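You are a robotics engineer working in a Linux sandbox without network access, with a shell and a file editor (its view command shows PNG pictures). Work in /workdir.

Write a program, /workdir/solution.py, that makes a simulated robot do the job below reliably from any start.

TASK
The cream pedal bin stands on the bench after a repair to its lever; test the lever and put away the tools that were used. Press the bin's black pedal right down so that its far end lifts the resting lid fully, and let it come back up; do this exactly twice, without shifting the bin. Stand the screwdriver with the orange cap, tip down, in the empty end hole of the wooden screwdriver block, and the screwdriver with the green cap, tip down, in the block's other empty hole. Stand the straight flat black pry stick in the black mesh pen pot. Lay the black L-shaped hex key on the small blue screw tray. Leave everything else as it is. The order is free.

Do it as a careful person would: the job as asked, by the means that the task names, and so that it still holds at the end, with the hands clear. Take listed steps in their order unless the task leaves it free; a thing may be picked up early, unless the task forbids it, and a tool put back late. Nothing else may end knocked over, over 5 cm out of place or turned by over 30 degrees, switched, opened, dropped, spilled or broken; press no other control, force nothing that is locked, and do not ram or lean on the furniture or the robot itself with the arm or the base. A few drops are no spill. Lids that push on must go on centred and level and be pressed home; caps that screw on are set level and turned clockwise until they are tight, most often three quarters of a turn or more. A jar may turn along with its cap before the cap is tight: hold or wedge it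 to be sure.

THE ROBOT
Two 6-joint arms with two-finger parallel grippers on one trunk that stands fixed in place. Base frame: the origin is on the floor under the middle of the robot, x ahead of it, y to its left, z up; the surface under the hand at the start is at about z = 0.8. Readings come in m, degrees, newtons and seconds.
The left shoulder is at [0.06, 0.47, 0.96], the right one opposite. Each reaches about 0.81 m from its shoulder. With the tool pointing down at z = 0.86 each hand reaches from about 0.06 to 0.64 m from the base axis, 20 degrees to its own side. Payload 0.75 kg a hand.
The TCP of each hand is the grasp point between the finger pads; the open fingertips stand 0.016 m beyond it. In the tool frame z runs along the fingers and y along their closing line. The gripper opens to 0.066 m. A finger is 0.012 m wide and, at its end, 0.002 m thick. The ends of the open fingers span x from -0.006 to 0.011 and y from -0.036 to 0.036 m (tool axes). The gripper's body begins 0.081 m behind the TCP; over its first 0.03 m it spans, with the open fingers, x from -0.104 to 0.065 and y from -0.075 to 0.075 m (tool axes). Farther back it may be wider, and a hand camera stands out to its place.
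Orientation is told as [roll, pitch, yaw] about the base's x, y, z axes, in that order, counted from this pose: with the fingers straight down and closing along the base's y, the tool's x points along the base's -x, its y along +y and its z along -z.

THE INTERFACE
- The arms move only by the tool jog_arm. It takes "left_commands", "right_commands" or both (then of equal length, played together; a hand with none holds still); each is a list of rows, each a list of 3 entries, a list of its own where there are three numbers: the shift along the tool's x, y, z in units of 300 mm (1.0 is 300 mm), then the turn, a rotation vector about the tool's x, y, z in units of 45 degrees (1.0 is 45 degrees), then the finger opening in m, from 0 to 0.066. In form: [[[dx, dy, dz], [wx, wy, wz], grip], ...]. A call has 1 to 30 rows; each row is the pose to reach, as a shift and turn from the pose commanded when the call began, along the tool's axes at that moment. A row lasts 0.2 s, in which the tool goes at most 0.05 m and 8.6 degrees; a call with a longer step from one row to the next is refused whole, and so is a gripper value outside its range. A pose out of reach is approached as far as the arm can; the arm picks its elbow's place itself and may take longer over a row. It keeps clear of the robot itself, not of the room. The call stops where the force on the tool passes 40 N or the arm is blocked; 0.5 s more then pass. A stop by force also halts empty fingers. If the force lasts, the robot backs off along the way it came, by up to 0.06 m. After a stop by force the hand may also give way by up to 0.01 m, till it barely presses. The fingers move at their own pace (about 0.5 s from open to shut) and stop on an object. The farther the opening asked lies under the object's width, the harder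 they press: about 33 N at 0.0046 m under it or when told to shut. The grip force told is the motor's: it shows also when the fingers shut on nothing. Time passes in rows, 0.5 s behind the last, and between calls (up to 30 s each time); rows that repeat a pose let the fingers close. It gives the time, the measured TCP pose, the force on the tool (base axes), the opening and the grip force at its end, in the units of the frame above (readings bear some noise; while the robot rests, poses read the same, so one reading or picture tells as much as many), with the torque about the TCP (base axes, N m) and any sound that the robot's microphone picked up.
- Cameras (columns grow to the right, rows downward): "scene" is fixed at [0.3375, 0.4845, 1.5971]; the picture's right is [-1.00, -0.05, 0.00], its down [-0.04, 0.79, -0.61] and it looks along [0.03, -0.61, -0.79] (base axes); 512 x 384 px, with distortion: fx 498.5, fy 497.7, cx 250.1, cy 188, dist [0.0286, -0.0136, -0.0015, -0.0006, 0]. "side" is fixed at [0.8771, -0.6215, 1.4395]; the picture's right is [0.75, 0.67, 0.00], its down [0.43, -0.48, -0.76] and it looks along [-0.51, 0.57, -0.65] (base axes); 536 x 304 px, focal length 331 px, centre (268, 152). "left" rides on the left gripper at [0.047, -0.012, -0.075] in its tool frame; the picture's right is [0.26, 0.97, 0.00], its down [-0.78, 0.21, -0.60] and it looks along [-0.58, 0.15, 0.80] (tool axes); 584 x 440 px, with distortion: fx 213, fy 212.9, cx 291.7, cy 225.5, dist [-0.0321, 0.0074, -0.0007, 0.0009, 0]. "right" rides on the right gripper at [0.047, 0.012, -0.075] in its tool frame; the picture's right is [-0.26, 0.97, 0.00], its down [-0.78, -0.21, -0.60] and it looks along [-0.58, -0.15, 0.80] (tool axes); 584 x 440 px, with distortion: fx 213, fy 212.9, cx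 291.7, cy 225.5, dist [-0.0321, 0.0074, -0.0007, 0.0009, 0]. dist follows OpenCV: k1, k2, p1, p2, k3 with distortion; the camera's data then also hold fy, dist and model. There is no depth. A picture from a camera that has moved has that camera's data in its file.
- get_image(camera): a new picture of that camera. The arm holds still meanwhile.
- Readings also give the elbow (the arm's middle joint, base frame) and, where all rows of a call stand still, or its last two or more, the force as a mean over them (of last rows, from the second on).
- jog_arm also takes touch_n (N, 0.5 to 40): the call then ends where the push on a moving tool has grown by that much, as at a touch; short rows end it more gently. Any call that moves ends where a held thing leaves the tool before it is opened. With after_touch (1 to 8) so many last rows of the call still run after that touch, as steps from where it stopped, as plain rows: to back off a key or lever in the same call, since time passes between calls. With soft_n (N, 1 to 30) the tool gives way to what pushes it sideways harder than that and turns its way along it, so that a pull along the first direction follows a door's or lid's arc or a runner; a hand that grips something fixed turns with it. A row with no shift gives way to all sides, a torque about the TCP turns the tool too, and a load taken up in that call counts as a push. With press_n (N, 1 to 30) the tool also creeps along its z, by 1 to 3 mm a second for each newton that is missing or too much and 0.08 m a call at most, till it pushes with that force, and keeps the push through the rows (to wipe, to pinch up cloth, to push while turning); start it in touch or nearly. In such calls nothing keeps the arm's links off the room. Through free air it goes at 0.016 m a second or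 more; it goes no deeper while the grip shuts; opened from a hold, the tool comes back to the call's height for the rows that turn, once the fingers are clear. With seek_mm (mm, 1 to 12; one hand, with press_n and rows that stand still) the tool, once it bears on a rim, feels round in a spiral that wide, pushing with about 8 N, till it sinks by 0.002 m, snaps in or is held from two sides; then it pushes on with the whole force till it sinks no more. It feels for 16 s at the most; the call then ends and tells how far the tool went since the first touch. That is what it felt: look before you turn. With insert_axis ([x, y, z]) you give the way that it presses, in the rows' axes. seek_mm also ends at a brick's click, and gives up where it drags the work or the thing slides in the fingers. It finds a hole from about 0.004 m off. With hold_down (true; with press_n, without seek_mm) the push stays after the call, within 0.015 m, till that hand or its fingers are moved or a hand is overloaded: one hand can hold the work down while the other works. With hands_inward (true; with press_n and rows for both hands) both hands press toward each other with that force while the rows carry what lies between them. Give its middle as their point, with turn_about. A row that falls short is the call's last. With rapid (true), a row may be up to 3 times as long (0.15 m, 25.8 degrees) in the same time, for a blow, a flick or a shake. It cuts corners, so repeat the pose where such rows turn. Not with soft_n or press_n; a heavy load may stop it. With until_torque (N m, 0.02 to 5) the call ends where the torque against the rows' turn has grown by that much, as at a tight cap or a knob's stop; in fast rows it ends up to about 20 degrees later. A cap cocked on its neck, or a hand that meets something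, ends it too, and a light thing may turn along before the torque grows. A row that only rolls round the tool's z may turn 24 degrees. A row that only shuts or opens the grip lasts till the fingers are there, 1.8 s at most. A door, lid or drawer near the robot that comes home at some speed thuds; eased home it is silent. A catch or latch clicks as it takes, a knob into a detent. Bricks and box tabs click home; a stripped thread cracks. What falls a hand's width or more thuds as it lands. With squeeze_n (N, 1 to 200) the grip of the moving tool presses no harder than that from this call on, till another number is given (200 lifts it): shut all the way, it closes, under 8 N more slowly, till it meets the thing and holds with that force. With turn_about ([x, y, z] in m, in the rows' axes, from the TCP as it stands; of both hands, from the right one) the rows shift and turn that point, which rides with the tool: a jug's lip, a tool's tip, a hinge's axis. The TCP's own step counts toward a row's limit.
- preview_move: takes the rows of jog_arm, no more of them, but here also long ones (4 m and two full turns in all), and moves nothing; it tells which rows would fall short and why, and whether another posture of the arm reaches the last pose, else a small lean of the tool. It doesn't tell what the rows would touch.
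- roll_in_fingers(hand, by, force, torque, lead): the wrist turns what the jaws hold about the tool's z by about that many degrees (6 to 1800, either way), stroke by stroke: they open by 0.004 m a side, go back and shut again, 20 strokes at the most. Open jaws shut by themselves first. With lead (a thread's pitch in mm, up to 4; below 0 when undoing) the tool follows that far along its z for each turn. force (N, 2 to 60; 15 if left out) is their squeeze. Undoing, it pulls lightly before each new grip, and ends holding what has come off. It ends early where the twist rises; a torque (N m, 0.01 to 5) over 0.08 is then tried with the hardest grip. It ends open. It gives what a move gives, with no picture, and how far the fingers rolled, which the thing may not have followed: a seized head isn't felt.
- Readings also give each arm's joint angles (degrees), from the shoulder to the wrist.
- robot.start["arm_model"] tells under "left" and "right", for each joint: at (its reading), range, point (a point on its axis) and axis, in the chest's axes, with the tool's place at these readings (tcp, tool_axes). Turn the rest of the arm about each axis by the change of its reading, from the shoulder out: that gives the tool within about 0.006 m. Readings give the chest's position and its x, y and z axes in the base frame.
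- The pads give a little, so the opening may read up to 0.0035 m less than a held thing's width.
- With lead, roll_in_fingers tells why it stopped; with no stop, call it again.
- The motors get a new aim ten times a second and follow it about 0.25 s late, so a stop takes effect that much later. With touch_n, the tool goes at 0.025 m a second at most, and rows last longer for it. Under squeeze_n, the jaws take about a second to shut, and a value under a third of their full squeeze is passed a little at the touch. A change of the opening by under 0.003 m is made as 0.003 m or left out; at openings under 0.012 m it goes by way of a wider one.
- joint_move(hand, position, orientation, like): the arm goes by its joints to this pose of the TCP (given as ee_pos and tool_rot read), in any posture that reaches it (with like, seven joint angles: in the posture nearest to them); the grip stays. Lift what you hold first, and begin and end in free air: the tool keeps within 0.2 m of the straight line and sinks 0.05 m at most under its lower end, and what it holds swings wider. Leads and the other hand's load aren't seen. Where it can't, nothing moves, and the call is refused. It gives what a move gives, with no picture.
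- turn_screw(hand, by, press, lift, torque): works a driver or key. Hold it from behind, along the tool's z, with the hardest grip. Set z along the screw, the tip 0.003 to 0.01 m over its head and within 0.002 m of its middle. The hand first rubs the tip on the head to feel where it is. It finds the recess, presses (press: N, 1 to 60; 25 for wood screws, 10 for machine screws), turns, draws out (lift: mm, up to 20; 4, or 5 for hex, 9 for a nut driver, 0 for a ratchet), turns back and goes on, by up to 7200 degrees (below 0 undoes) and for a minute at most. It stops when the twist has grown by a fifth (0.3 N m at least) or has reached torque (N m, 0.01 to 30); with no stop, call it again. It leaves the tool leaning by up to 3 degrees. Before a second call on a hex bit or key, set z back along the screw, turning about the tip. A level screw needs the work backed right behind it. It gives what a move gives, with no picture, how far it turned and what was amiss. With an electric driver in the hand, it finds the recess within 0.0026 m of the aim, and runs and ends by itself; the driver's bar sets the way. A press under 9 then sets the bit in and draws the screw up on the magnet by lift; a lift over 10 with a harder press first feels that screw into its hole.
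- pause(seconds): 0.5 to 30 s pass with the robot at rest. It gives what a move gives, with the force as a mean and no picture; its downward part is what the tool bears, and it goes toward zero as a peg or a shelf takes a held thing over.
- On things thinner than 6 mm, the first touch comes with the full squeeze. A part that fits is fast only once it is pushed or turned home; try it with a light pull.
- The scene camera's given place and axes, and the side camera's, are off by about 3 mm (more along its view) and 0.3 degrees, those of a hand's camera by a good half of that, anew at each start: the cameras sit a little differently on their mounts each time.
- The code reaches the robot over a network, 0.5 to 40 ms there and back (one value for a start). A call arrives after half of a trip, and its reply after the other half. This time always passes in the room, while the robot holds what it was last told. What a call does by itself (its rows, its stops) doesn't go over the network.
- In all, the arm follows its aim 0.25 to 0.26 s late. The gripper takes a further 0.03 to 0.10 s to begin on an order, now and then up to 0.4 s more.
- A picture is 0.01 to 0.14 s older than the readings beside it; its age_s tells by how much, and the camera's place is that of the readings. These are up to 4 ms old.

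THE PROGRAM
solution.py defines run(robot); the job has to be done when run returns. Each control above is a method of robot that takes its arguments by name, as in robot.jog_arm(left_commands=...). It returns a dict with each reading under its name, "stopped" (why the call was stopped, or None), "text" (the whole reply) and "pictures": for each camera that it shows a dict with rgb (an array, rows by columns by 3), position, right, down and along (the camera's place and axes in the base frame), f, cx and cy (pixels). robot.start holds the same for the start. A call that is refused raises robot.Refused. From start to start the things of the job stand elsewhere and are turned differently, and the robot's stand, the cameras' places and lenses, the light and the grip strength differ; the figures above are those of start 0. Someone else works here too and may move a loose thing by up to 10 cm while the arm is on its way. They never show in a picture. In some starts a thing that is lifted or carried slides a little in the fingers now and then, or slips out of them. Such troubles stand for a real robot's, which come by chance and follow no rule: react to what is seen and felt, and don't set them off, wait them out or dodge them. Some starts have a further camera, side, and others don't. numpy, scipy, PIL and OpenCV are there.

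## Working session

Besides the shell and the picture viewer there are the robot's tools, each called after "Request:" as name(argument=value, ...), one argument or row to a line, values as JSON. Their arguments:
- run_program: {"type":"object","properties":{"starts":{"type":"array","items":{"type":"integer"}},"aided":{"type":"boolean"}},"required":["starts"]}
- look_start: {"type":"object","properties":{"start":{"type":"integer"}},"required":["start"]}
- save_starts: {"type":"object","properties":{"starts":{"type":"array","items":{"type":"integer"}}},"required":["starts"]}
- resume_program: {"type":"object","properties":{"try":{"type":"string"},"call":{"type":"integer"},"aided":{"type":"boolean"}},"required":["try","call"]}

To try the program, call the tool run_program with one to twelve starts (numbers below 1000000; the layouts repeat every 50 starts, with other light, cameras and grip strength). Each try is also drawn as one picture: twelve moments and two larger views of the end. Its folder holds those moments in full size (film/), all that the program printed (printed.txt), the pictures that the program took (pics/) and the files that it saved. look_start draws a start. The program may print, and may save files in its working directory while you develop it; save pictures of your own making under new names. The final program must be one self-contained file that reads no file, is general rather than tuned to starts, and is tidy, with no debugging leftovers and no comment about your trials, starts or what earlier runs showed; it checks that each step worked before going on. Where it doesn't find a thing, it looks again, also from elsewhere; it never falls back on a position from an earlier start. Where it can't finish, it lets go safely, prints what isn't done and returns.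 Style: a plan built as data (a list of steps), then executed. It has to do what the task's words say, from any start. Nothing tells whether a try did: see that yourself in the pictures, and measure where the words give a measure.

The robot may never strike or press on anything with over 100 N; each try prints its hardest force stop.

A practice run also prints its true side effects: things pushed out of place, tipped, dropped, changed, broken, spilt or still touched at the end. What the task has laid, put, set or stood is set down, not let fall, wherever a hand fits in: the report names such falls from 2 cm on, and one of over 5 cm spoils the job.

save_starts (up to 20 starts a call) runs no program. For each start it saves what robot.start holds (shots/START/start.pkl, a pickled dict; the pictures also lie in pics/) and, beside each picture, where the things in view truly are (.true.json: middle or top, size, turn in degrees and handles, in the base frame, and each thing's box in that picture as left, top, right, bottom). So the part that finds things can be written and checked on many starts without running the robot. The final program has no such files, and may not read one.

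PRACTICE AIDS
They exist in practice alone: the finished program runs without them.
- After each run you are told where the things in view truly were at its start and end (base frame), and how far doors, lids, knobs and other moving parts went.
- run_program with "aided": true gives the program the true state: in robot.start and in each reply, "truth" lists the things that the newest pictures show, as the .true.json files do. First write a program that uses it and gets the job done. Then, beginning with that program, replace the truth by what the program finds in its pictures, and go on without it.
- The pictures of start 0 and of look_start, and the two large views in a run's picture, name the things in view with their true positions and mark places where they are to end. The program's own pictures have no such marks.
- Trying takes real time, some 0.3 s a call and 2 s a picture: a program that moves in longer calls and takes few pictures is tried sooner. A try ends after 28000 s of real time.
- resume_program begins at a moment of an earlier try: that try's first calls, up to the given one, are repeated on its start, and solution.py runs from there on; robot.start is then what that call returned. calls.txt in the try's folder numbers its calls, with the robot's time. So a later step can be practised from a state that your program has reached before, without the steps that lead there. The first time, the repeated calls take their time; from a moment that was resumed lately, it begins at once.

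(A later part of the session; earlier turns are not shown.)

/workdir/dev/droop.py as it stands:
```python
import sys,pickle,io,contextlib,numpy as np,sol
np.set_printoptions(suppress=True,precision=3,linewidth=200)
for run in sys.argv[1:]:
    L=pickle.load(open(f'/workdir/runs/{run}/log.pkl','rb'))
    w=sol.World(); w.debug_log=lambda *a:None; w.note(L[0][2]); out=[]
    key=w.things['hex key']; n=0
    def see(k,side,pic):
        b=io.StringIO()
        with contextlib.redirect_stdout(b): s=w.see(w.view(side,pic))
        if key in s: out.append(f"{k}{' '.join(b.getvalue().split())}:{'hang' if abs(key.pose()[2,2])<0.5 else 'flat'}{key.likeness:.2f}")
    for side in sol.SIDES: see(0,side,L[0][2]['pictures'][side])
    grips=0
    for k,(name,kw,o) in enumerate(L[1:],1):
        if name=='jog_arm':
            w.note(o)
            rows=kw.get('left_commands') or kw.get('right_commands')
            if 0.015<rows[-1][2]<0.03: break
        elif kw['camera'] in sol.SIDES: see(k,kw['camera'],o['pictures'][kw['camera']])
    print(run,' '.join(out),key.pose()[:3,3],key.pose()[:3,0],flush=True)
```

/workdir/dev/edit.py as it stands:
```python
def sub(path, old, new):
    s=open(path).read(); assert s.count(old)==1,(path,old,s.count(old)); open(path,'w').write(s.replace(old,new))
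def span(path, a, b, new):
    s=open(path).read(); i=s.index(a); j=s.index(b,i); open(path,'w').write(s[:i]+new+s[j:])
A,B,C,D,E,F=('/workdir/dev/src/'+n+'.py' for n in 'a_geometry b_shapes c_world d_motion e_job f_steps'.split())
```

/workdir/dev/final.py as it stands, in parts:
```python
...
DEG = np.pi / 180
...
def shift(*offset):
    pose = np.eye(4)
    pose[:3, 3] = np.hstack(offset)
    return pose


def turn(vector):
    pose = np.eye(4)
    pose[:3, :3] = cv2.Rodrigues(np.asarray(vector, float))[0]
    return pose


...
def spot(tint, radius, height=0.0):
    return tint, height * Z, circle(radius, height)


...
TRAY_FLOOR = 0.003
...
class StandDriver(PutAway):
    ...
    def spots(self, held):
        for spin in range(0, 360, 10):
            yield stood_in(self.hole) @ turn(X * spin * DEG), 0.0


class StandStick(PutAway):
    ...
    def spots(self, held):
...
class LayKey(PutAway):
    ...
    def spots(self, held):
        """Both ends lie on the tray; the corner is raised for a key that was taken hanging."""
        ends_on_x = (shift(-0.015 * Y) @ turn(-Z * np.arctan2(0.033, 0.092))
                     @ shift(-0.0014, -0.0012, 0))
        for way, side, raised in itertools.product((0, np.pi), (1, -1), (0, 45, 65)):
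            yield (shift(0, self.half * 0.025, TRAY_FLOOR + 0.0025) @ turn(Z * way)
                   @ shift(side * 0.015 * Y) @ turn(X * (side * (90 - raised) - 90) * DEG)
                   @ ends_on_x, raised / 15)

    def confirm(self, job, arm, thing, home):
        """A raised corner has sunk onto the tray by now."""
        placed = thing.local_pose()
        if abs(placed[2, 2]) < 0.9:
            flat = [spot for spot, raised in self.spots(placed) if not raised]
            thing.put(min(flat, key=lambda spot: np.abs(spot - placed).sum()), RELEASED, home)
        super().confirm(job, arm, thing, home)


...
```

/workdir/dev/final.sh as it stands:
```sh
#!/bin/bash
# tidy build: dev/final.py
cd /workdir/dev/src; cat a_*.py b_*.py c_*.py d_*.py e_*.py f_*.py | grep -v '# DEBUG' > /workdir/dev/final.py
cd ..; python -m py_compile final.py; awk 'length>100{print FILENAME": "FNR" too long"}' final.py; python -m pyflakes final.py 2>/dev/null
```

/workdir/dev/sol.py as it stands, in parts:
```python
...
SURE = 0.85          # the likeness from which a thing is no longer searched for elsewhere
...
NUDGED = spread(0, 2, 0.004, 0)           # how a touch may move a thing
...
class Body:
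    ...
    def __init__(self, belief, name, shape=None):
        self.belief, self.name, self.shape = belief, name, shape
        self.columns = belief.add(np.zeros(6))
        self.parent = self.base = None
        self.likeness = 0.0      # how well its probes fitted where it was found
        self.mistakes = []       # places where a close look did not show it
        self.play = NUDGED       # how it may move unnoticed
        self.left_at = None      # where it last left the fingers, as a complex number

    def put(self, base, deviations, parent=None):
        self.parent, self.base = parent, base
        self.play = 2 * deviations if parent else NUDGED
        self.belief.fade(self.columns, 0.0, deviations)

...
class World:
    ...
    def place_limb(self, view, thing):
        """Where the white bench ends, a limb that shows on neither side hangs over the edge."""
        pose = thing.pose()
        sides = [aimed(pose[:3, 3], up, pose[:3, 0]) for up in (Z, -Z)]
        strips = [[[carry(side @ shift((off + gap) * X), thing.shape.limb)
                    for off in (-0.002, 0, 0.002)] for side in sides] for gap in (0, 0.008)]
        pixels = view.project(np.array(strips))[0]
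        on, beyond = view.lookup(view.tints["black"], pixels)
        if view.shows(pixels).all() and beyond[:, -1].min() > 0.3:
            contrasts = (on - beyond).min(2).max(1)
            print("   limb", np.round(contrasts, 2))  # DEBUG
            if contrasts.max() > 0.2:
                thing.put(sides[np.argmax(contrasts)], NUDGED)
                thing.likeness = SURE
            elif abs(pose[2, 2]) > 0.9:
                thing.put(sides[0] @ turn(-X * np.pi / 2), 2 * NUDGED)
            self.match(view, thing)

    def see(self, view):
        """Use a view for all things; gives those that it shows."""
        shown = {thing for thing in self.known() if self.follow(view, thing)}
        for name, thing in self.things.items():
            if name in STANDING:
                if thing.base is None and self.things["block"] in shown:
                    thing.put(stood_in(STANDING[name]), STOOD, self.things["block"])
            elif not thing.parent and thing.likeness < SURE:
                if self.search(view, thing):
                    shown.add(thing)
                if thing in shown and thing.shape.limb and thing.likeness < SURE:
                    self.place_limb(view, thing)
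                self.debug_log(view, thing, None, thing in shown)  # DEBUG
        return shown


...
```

```bash
cd /workdir/dev; export OMP_NUM_THREADS=1 OPENBLAS_NUM_THREADS=1; python - <<'E'
from edit import *
sub(C, '''            if contrasts.max() > 0.2:
                thing.put(sides[np.argmax(contrasts)], NUDGED)
                thing.likeness = SURE
''', '''            if contrasts.max() > 0.15:
                thing.put(sides[np.argmax(contrasts)], NUDGED)
                thing.limb_seen = True
''')
sub(C, '''        self.left_at = None      # where it last left the fingers, as a complex number
''', '''        self.left_at = None      # where it last left the fingers, as a complex number
        self.limb_seen = False   # whether its limb has stood out from a dark background
''')
sub(C, '''        self.parent, self.base = parent, base
        self.play''', '''        self.parent, self.base, self.limb_seen = parent, base, False
        self.play''')
sub(C, '''                if thing in shown and thing.shape.limb and thing.likeness < SURE:
                    self.place_limb(view, thing)
''', '''                doubtful = thing.likeness < SURE and not thing.limb_seen
                if thing in shown and thing.shape.limb and doubtful:
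                    self.place_limb(view, thing)
''')
E
cat src/a_*.py src/b_*.py src/c_*.py src/d_*.py src/e_*.py src/f_*.py > sol.py
(python droop.py 031_start549 026_start199 > l1.txt &  python droop.py 025_start229 024_start79 > l2.txt; wait); cat l1.txt l2.txt
bash final.sh; cp final.py /workdir/solution.py; md5sum /workdir/solution.py; grep -n -A34 "def place_limb" /workdir/solution.py
```

```text
031_start549 0:flat0.83 0limb [0.32 0. ]:flat0.83 3:flat0.85 10:flat0.85 98:flat0.85 100:flat0.85 [ 0.285 -0.194  0.803] [-0.994 -0.11   0.   ]
026_start199 0:flat0.83 0limb [0.35 0.01]:flat0.84 3:flat0.88 10:flat0.88 99:flat0.88 101:flat0.88 [ 0.283 -0.194  0.802] [-0.994 -0.11  -0.001]
025_start229 0:flat0.74 0limb [-0.02 -1.17]:hang0.83 3:hang0.83 10:hang0.83 97limb [-0.11 -0.01]:hang0.83 99limb [-0. -0.45]:hang0.83 [ 0.276 -0.065  0.803] [-0.985  0.172  0.   ]
024_start79 0limb [-0.03 -1.2 ]:hang0.83 3:hang0.83 10:hang0.83 100limb [-0.01 -0.01]:hang0.83 102limb [-0.42 -0.4 ]:hang0.83 [ 0.277 -0.065  0.803] [-0.986  0.165  0.   ]
194364614efc4c251232ca4ac5480d66  /workdir/solution.py
797:    def place_limb(self, view, thing):
798-        """Where the white bench ends, a limb that shows on neither side hangs over the edge."""
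799-        pose = thing.pose()
800-        sides = [aimed(pose[:3, 3], up, pose[:3, 0]) for up in (Z, -Z)]
801-        strips = [[[carry(side @ shift((off + gap) * X), thing.shape.limb)
802-                    for off in (-0.002, 0, 0.002)] for side in sides] for gap in (0, 0.008)]
803-        pixels = view.project(np.array(strips))[0]
804-        on, beyond = view.lookup(view.tints["black"], pixels)
805-        if view.shows(pixels).all() and beyond[:, -1].min() > 0.3:
806-            contrasts = (on - beyond).min(2).max(1)
807-            if contrasts.max() > 0.15:
808-                thing.put(sides[np.argmax(contrasts)], NUDGED)
809-                thing.limb_seen = True
810-            elif abs(pose[2, 2]) > 0.9:
811-                thing.put(sides[0] @ turn(-X * np.pi / 2), 2 * NUDGED)
812-            self.match(view, thing)
813-
814-    def see(self, view):
815-        """Use a view for all things; gives those that it shows."""
816-        shown = {thing for thing in self.known() if self.follow(view, thing)}
817-        for name, thing in self.things.items():
818-            if name in STANDING:
819-                if thing.base is None and self.things["block"] in shown:
820-                    thing.put(stood_in(STANDING[name]), STOOD, self.things["block"])
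821-            elif not thing.parent and thing.likeness < SURE:
822-                if self.search(view, thing):
823-                    shown.add(thing)
824-                doubtful = thing.likeness < SURE and not thing.limb_seen
825-                if thing in shown and thing.shape.limb and doubtful:
826-                    self.place_limb(view, thing)
827-        return shown
828-
829-
830-# ---------------------------------------------------------------- planning and moving
831-
```

Request:
run_program(
  starts=[549,1099,1449,1029,604,679],
)

```text
start 549: the program ran to its end; ended at 498 s after 364 calls; force stops 0; side effects: none; picture: runs/033_start549/film.png
truly, at the start (base frame, m): star driver middle [0.353, -0.03, 0.807], turned -90.0 degrees; orange driver's hole top [0.56, -0.096, 0.805], turned -90.0 degrees; five point driver middle [0.373, -0.15, 0.807], turned -90.0 degrees; green driver's hole top [0.56, -0.132, 0.805], turned -90.0 degrees; nylon pry stick middle [0.307, 0.106, 0.802], turned -159.0 degrees; pen pot middle [0.405, 0.225, 0.849], turned 106.0 degrees; hex key middle [0.283, -0.211, 0.802], turned -174.0 degrees; screw tray middle [0.435, -0.288, 0.804], turned 100.0 degrees; pedal middle [0.519, 0.079, 0.839], turned to -0.0 degrees (shut 0.0, open 6.0); battery link middle [0.406, -0.259, 0.804], turned 108.0 degrees; cross driver middle [0.561, -0.168, 0.872], turned -90.0 degrees; flat driver middle [0.561, -0.204, 0.872], turned -90.0 degrees; pedal bin lid middle [0.659, 0.13, 1.163], turned to -0.0 degrees (shut 0.0, open 94.0); driver block middle [0.56, -0.15, 0.821], turned -90.0 degrees; pedal bin middle [0.66, 0.13, 0.972], turned -70.0 degrees
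truly, at the end (base frame, m): star driver middle [0.561, -0.095, 0.872], turned 85.0 degrees; orange driver's hole top [0.56, -0.096, 0.805], turned -90.0 degrees; five point driver middle [0.559, -0.133, 0.872], turned 162.0 degrees; green driver's hole top [0.56, -0.132, 0.805], turned -90.0 degrees; nylon pry stick middle [0.407, 0.217, 0.864], turned -62.0 degrees; pen pot middle [0.405, 0.225, 0.849], turned 106.0 degrees; hex key middle [0.473, -0.283, 0.805], turned -100.0 degrees; screw tray middle [0.432, -0.287, 0.804], turned 100.0 degrees; pedal middle [0.519, 0.078, 0.839], turned to -0.0 degrees (shut 0.0, open 6.0); battery link middle [0.404, -0.258, 0.804], turned 108.0 degrees
truly, parts that move: pedal turns from 0 (shut) to 6 (open) degrees: -0 at the start, -0 to 6.5 on the way, -0 at the end; pedal bin lid turns from 0 (shut) to 94 (open) degrees: -0 at the start, -0 to 7.5 on the way, -0 at the end; laptop lid turns from 0 (shut) to 125 (open) degrees: -0 at the start, -0 to -0 on the way, -0 at the end
Trouble while trying to stand the green screwdriver in the inner hole: no hand can get at the green driver.

start 1099: the program ran to its end; ended at 451 s after 347 calls; force stops 1, the hardest at 40 N; side effects: none; picture: runs/033_start1099/film.png
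truly, at the start (base frame, m): star driver middle [0.353, -0.03, 0.807], turned -90.0 degrees; orange driver's hole top [0.56, -0.096, 0.805], turned -90.0 degrees; five point driver middle [0.373, -0.15, 0.807], turned -90.0 degrees; green driver's hole top [0.56, -0.132, 0.805], turned -90.0 degrees; nylon pry stick middle [0.307, 0.106, 0.802], turned -159.0 degrees; pen pot middle [0.405, 0.225, 0.849], turned 106.0 degrees; hex key middle [0.283, -0.211, 0.802], turned -174.0 degrees; screw tray middle [0.435, -0.288, 0.804], turned 100.0 degrees; pedal middle [0.519, 0.079, 0.839], turned to -0.0 degrees (shut 0.0, open 6.0); flat driver middle [0.561, -0.204, 0.872], turned -90.0 degrees; battery link middle [0.406, -0.259, 0.804], turned 108.0 degrees; cross driver middle [0.561, -0.168, 0.872], turned -90.0 degrees; driver block middle [0.56, -0.15, 0.821], turned -90.0 degrees; pedal bin lid middle [0.659, 0.13, 1.163], turned to -0.0 degrees (shut 0.0, open 94.0); pedal bin middle [0.66, 0.13, 0.972], turned -70.0 degrees
truly, at the end (base frame, m): star driver middle [0.558, -0.096, 0.872], turned 82.0 degrees; orange driver's hole top [0.561, -0.096, 0.805], turned -90.0 degrees; five point driver middle [0.558, -0.131, 0.872], turned 71.0 degrees; green driver's hole top [0.561, -0.132, 0.805], turned -90.0 degrees; nylon pry stick middle [0.403, 0.218, 0.862], turned -103.0 degrees; pen pot middle [0.405, 0.225, 0.849], turned 106.0 degrees; hex key middle [0.474, -0.282, 0.805], turned -101.0 degrees; screw tray middle [0.432, -0.287, 0.804], turned 99.0 degrees; pedal middle [0.519, 0.078, 0.839], turned to -0.0 degrees (shut 0.0, open 6.0); battery link middle [0.405, -0.258, 0.804], turned 108.0 degrees; flat driver middle [0.562, -0.204,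 0.872], turned -90.0 degrees
truly, parts that move: pedal turns from 0 (shut) to 6 (open) degrees: -0 at the start, -0 to 6.5 on the way, -0 at the end; pedal bin lid turns from 0 (shut) to 94 (open) degrees: -0 at the start, -0 to 7 on the way, -0 at the end; laptop lid turns from 0 (shut) to 125 (open) degrees: -0 at the start, -0 to -0 on the way, -0 at the end

start 1449: the program ran to its end; ended at 463 s after 348 calls; force stops 1, the hardest at 40 N; side effects: none; picture: runs/033_start1449/film.png
truly, at the start (base frame, m): star driver middle [0.353, -0.03, 0.807], turned -90.0 degrees; orange driver's hole top [0.56, -0.096, 0.805], turned -90.0 degrees; five point driver middle [0.373, -0.15, 0.807], turned -90.0 degrees; green driver's hole top [0.56, -0.132, 0.805], turned -90.0 degrees; nylon pry stick middle [0.307, 0.106, 0.802], turned -159.0 degrees; pen pot middle [0.405, 0.225, 0.849], turned 106.0 degrees; hex key middle [0.283, -0.211, 0.802], turned -174.0 degrees; screw tray middle [0.435, -0.288, 0.804], turned 100.0 degrees; pedal middle [0.519, 0.079, 0.839], turned to -0.0 degrees (shut 0.0, open 6.0); battery link middle [0.406, -0.259, 0.804], turned 108.0 degrees; cross driver middle [0.561, -0.168, 0.872], turned -90.0 degrees; flat driver middle [0.561, -0.204, 0.872], turned -90.0 degrees; driver block middle [0.56, -0.15, 0.821], turned -90.0 degrees; pedal bin lid middle [0.659, 0.13, 1.163], turned to -0.0 degrees (shut 0.0, open 94.0); pedal bin middle [0.66, 0.13, 0.972], turned -70.0 degrees
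truly, at the end (base frame, m): star driver middle [0.556, -0.098, 0.872], turned 87.0 degrees; orange driver's hole top [0.559, -0.097, 0.805], turned -89.0 degrees; five point driver middle [0.559, -0.135, 0.872], turned -51.0 degrees; green driver's hole top [0.559, -0.133, 0.805], turned -89.0 degrees; nylon pry stick middle [0.405, 0.218, 0.864], turned -65.0 degrees; pen pot middle [0.404, 0.227, 0.849], turned 107.0 degrees; hex key middle [0.474, -0.284, 0.805], turned -101.0 degrees; screw tray middle [0.433, -0.287, 0.804], turned 100.0 degrees; pedal middle [0.52, 0.078, 0.839], turned to -0.0 degrees (shut 0.0, open 6.0); fault note middle [0.45, 0.4, 0.8], turned -90.0 degrees; battery link middle [0.405, -0.258, 0.804], turned 108.0 degrees
truly, parts that move: pedal turns from 0 (shut) to 6 (open) degrees: -0 at the start, -0 to 6.5 on the way, -0 at the end; pedal bin lid turns from 0 (shut) to 94 (open) degrees: -0 at the start, -0 to 8.2 on the way, -0 at the end; laptop lid turns from 0 (shut) to 125 (open) degrees: -0 at the start, -0 to -0 on the way, -0 at the end

start 1029: the program ran to its end; ended at 459 s after 345 calls; force stops 0; side effects: none; picture: runs/033_start1029/film.png
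truly, at the start (base frame, m): star driver middle [0.353, 0.12, 0.807], turned -90.0 degrees; orange driver's hole top [0.56, 0.054, 0.805], turned -90.0 degrees; five point driver middle [0.373, 0.0, 0.807], turned -90.0 degrees; green driver's hole top [0.56, 0.018, 0.805], turned -90.0 degrees; nylon pry stick middle [0.375, 0.195, 0.802], turned -175.0 degrees; pen pot middle [0.419, 0.364, 0.849], turned -86.0 degrees; hex key middle [0.277, -0.071, 0.788], turned 170.0 degrees; screw tray middle [0.409, -0.258, 0.804], turned 60.0 degrees; pedal middle [0.519, 0.229, 0.839], turned to -0.0 degrees (shut 0.0, open 6.0); battery link middle [0.405, -0.217, 0.804], turned 68.0 degrees; flat driver middle [0.561, -0.054, 0.872], turned -90.0 degrees; cross driver middle [0.561, -0.018, 0.872], turned -90.0 degrees; pedal bin lid middle [0.659, 0.28, 1.163], turned to -0.0 degrees (shut 0.0, open 94.0); driver block middle [0.56, 0.0, 0.821], turned -90.0 degrees; pedal bin middle [0.66, 0.28, 0.972], turned -70.0 degrees
truly, at the end (base frame, m): star driver middle [0.555, 0.055, 0.872], turned 77.0 degrees; orange driver's hole top [0.557, 0.052, 0.805], turned -88.0 degrees; five point driver middle [0.562, 0.015, 0.872], turned 88.0 degrees; green driver's hole top [0.559, 0.016, 0.805], turned -88.0 degrees; nylon pry stick middle [0.423, 0.357, 0.862], turned 86.0 degrees; pen pot middle [0.419, 0.364, 0.849], turned -86.0 degrees; hex key middle [0.415, -0.257, 0.805], turned 41.0 degrees; screw tray middle [0.409, -0.258, 0.804], turned 60.0 degrees; pedal middle [0.519, 0.228, 0.839], turned to -0.0 degrees (shut 0.0, open 6.0); battery link middle [0.405, -0.216, 0.804], turned 68.0 degrees; pedal bin lid middle [0.659, 0.279, 1.163], turned to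 -0.0 degrees (shut 0.0, open 94.0)
truly, parts that move: pedal turns from 0 (shut) to 6 (open) degrees: -0 at the start, -0 to 6.5 on the way, -0 at the end; pedal bin lid turns from 0 (shut) to 94 (open) degrees: -0 at the start, -0 to 22.5 on the way, -0 at the end; laptop lid turns from 0 (shut) to 125 (open) degrees: -0 at the start, -0 to -0 on the way, -0 at the end

start 604: the program ran to its end; ended at 515 s after 374 calls; force stops 0; side effects: none; picture: runs/033_start604/film.png
truly, at the start (base frame, m): star driver middle [0.303, 0.02, 0.807], turned -90.0 degrees; orange driver's hole top [0.51, -0.046, 0.805], turned -90.0 degrees; five point driver middle [0.323, -0.1, 0.807], turned -90.0 degrees; green driver's hole top [0.51, -0.082, 0.805], turned -90.0 degrees; nylon pry stick middle [0.246, -0.025, 0.802], turned -17.0 degrees; pen pot middle [0.278, 0.238, 0.849], turned -59.0 degrees; hex key middle [0.25, -0.215, 0.802], turned -97.0 degrees; screw tray middle [0.372, -0.211, 0.804], turned -84.0 degrees; pedal middle [0.469, 0.129, 0.839], turned to -0.0 degrees (shut 0.0, open 6.0); laptop middle [0.613, -0.4, 0.813], turned -90.0 degrees; cross driver middle [0.511, -0.118, 0.872], turned -90.0 degrees; pedal bin lid middle [0.609, 0.18, 1.163], turned to -0.0 degrees (shut 0.0, open 94.0); left-channel speaker middle [0.634, -0.453, 0.825], turned -59.0 degrees; battery link middle [0.4, -0.242, 0.804], turned -76.0 degrees; laptop lid middle [0.611, -0.4, 0.802], turned to -0.0 degrees (shut 0.0, open 125.0); flat driver middle [0.511, -0.154, 0.872], turned -90.0 degrees
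truly, at the end (base frame, m): star driver middle [0.504, -0.044, 0.872], turned 57.0 degrees; orange driver's hole top [0.507, -0.046, 0.805], turned -89.0 degrees; five point driver middle [0.504, -0.084, 0.872], turned 58.0 degrees; green driver's hole top [0.508, -0.082, 0.805], turned -89.0 degrees; nylon pry stick middle [0.274, 0.232, 0.863], turned -116.0 degrees; pen pot middle [0.278, 0.238, 0.849], turned -59.0 degrees; hex key middle [0.359, -0.214, 0.805], turned -103.0 degrees; screw tray middle [0.368, -0.211, 0.804], turned -84.0 degrees; pedal middle [0.469, 0.128, 0.839], turned to -0.0 degrees (shut 0.0, open 6.0); fault note middle [0.4, 0.45, 0.8], turned -90.0 degrees; battery link middle [0.397, -0.242, 0.804], turned -76.0 degrees; index card middle [0.54, 0.465, 0.801], turned 0.0 degrees; laptop middle [0.613, -0.4, 0.813], turned -90.0 degrees
truly, parts that move: pedal turns from 0 (shut) to 6 (open) degrees: -0 at the start, -0 to 6.5 on the way, -0 at the end; pedal bin lid turns from 0 (shut) to 94 (open) degrees: -0 at the start, -0 to 7.8 on the way, -0 at the end; laptop lid turns from 0 (shut) to 125 (open) degrees: -0 at the start, -0 to -0 on the way, -0 at the end

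start 679: the program ran to its end; ended at 448 s after 335 calls; force stops 0; side effects: none; picture: runs/033_start679/film.png
truly, at the start (base frame, m): star driver middle [0.353, 0.12, 0.807], turned -90.0 degrees; orange driver's hole top [0.56, 0.054, 0.805], turned -90.0 degrees; five point driver middle [0.373, 0.0, 0.807], turned -90.0 degrees; green driver's hole top [0.56, 0.018, 0.805], turned -90.0 degrees; nylon pry stick middle [0.375, 0.195, 0.802], turned -175.0 degrees; pen pot middle [0.419, 0.364, 0.849], turned -86.0 degrees; hex key middle [0.277, -0.07, 0.788], turned 170.0 degrees; screw tray middle [0.409, -0.258, 0.804], turned 60.0 degrees; pedal middle [0.519, 0.229, 0.839], turned to -0.0 degrees (shut 0.0, open 6.0); battery link middle [0.405, -0.217, 0.804], turned 68.0 degrees; flat driver middle [0.561, -0.054, 0.872], turned -90.0 degrees; cross driver middle [0.561, -0.018, 0.872], turned -90.0 degrees; pedal bin lid middle [0.659, 0.28, 1.163], turned to -0.0 degrees (shut 0.0, open 94.0); driver block middle [0.56, 0.0, 0.821], turned -90.0 degrees; pedal bin middle [0.66, 0.28, 0.972], turned -70.0 degrees
truly, at the end (base frame, m): star driver middle [0.563, 0.051, 0.872], turned 73.0 degrees; orange driver's hole top [0.561, 0.052, 0.805], turned -89.0 degrees; five point driver middle [0.566, 0.014, 0.872], turned 73.0 degrees; green driver's hole top [0.562, 0.016, 0.805], turned -89.0 degrees; nylon pry stick middle [0.428, 0.366, 0.863], turned 47.0 degrees; pen pot middle [0.419, 0.364, 0.849], turned -86.0 degrees; hex key middle [0.415, -0.258, 0.805], turned 41.0 degrees; screw tray middle [0.409, -0.258, 0.804], turned 60.0 degrees; pedal middle [0.519, 0.228, 0.839], turned to -0.0 degrees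 (shut 0.0, open 6.0); fault note middle [0.45, 0.55, 0.8], turned -90.0 degrees; battery link middle [0.405, -0.216, 0.804], turned 68.0 degrees; pedal bin lid middle [0.659, 0.279, 1.163], turned to -0.0 degrees (shut 0.0, open 94.0)
truly, parts that move: pedal turns from 0 (shut) to 6 (open) degrees: -0 at the start, -0 to 6.5 on the way, -0 at the end; pedal bin lid turns from 0 (shut) to 94 (open) degrees: -0 at the start, -0 to 25.5 on the way, -0 at the end; laptop lid turns from 0 (shut) to 125 (open) degrees: -0 at the start, -0 to -0 on the way, -0 at the end
```

```bash
cd /workdir/runs/033_start549; ls pics | grep png | tr '\n' ' '; python - <<'E'
import cv2,numpy as np,glob
fs=sorted(glob.glob('pics/*.png'))
k=[i for i,f in enumerate(fs) if int(f[5:8])>=100]
sel=[fs[i] for i in k[1:13]]
ims=[]
for f in sel:
    im=cv2.resize(cv2.imread(f),(380,286)); cv2.putText(im,f[5:-4],(5,20),0,0.6,(0,0,255),2); ims.append(im)
cv2.imwrite('/workdir/dev/s0.png',np.vstack([np.hstack(ims[i:i+4]) for i in (0,4,8)]))
E
```

```text
000_left.png 000_right.png 000_scene.png 000_side.png 004_right.png 006_right.png 009_right.png 013_left.png 015_left.png 018_left.png 020_left.png 028_left.png 060_left.png 064_left.png 072_left.png 104_left.png 109_right.png 113_right.png 115_right.png 134_right.png 139_right.png 145_right.png 160_right.png 164_right.png 168_right.png 170_right.png 174_right.png 176_right.png 178_right.png 180_right.png 183_right.png 201_right.png 205_left.png 207_left.png 212_right.png 214_right.png 218_left.png 228_right.png 249_right.png 253_right.png 259_left.png 261_left.png 281_left.png 284_left.png 287_left.png 290_right.png 298_left.png 328_left.png 332_left.png 339_right.png 341_right.png 357_right.png 361_right.png 363_right.png 366_left.png 369_left.png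 380_right.png 401_right.png 405_right.png 
```

View /workdir/dev/s0.png

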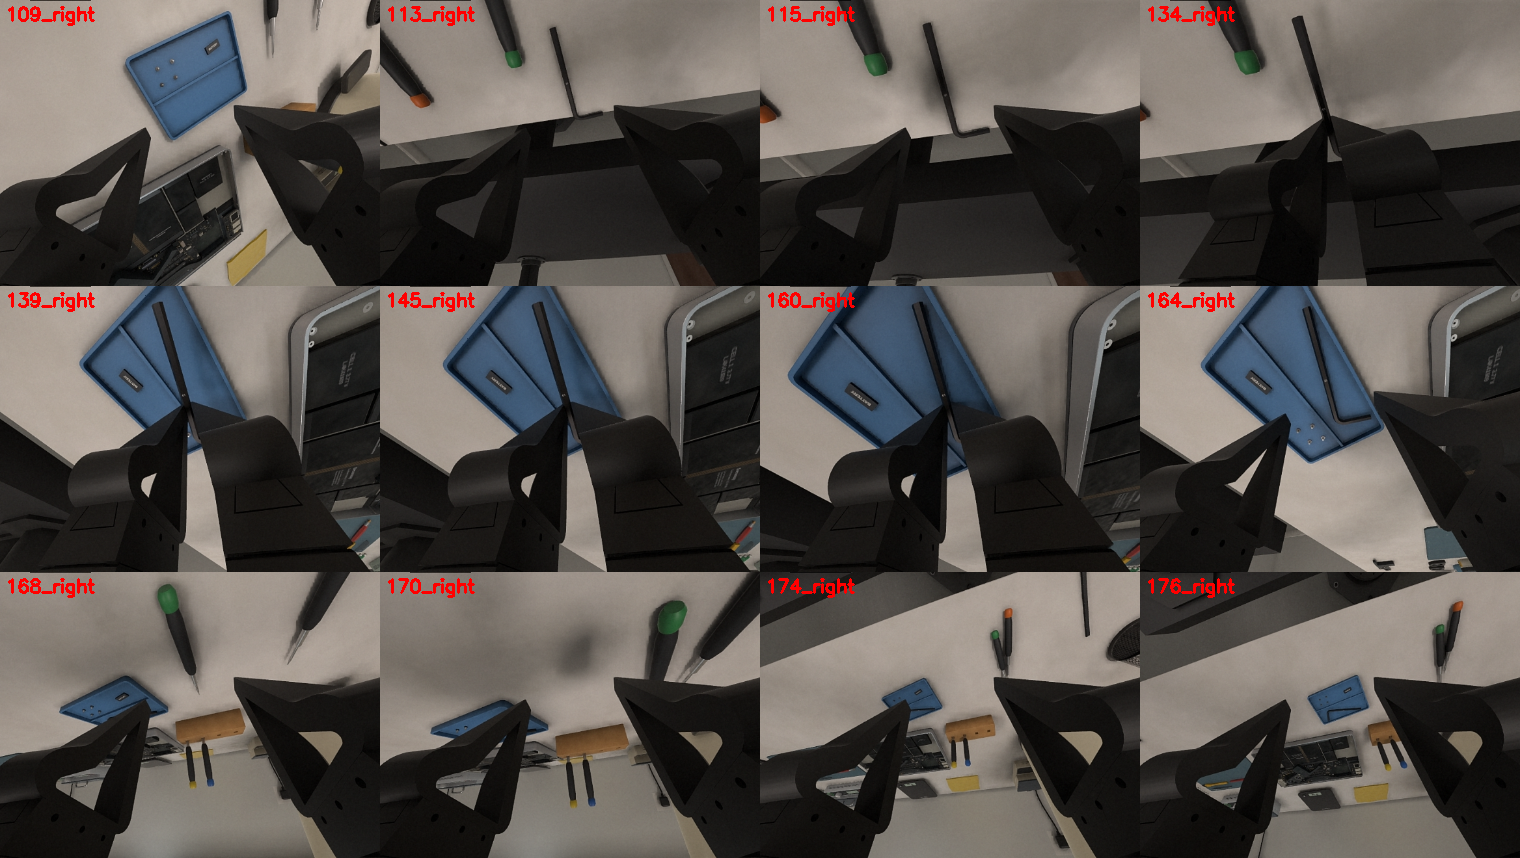

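```bash
cd /workdir/dev; python - <<'E'
from edit import *
sub(F, '''        """Both ends lie on the tray; the corner is raised for a key that was taken hanging."""
''', '''        """Both ends lie on the tray, best by its middle; a key taken hanging has its corner up."""
''')
sub(F, '''            yield (shift(0, self.half * 0.025, TRAY_FLOOR + 0.0025) @ turn(Z * way)
                   @ shift(side * 0.015 * Y) @ turn(X * (side * (90 - raised) - 90) * DEG)
                   @ ends_on_x, raised / 15)
''', '''            spot = (shift(0, self.half * 0.025, TRAY_FLOOR + 0.0025) @ turn(Z * way)
                    @ shift(side * 0.015 * Y))
            yield (spot @ turn(X * (side * (90 - raised) - 90) * DEG) @ ends_on_x,
                   raised / 15 + 15 * abs(spot[1, 3]))
''')
sub(F, "flat = [spot for spot, raised in self.spots(placed) if not raised]", "flat = [spot for spot, _ in self.spots(placed) if abs(spot[2, 2]) > 0.9]")
E
bash final.sh; cp final.py /workdir/solution.py; md5sum /workdir/solution.py; grep -n -A22 "Both ends lie" /workdir/solution.py; grep -c -i debug /workdir/solution.py
```

```text
15b208631619403868e5d05f3cc91364  /workdir/solution.py
1650:        """Both ends lie on the tray, best by its middle; a key taken hanging has its corner up."""
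1651-        ends_on_x = (shift(-0.015 * Y) @ turn(-Z * np.arctan2(0.033, 0.092))
1652-                     @ shift(-0.0014, -0.0012, 0))
1653-        for way, side, raised in itertools.product((0, np.pi), (1, -1), (0, 45, 65)):
1654-            spot = (shift(0, self.half * 0.025, TRAY_FLOOR + 0.0025) @ turn(Z * way)
1655-                    @ shift(side * 0.015 * Y))
1656-            yield (spot @ turn(X * (side * (90 - raised) - 90) * DEG) @ ends_on_x,
1657-                   raised / 15 + 15 * abs(spot[1, 3]))
1658-
1659-    def confirm(self, job, arm, thing, home):
1660-        """A raised corner has sunk onto the tray by now."""
1661-        placed = thing.local_pose()
1662-        if abs(placed[2, 2]) < 0.9:
1663-            flat = [spot for spot, _ in self.spots(placed) if abs(spot[2, 2]) > 0.9]
1664-            thing.put(min(flat, key=lambda spot: np.abs(spot - placed).sum()), RELEASED, home)
1665-        super().confirm(job, arm, thing, home)
1666-
1667-
1668-# ---------------------------------------------------------------- the job
1669-
1670-TRIES = 6
1671-
1672-
0
```

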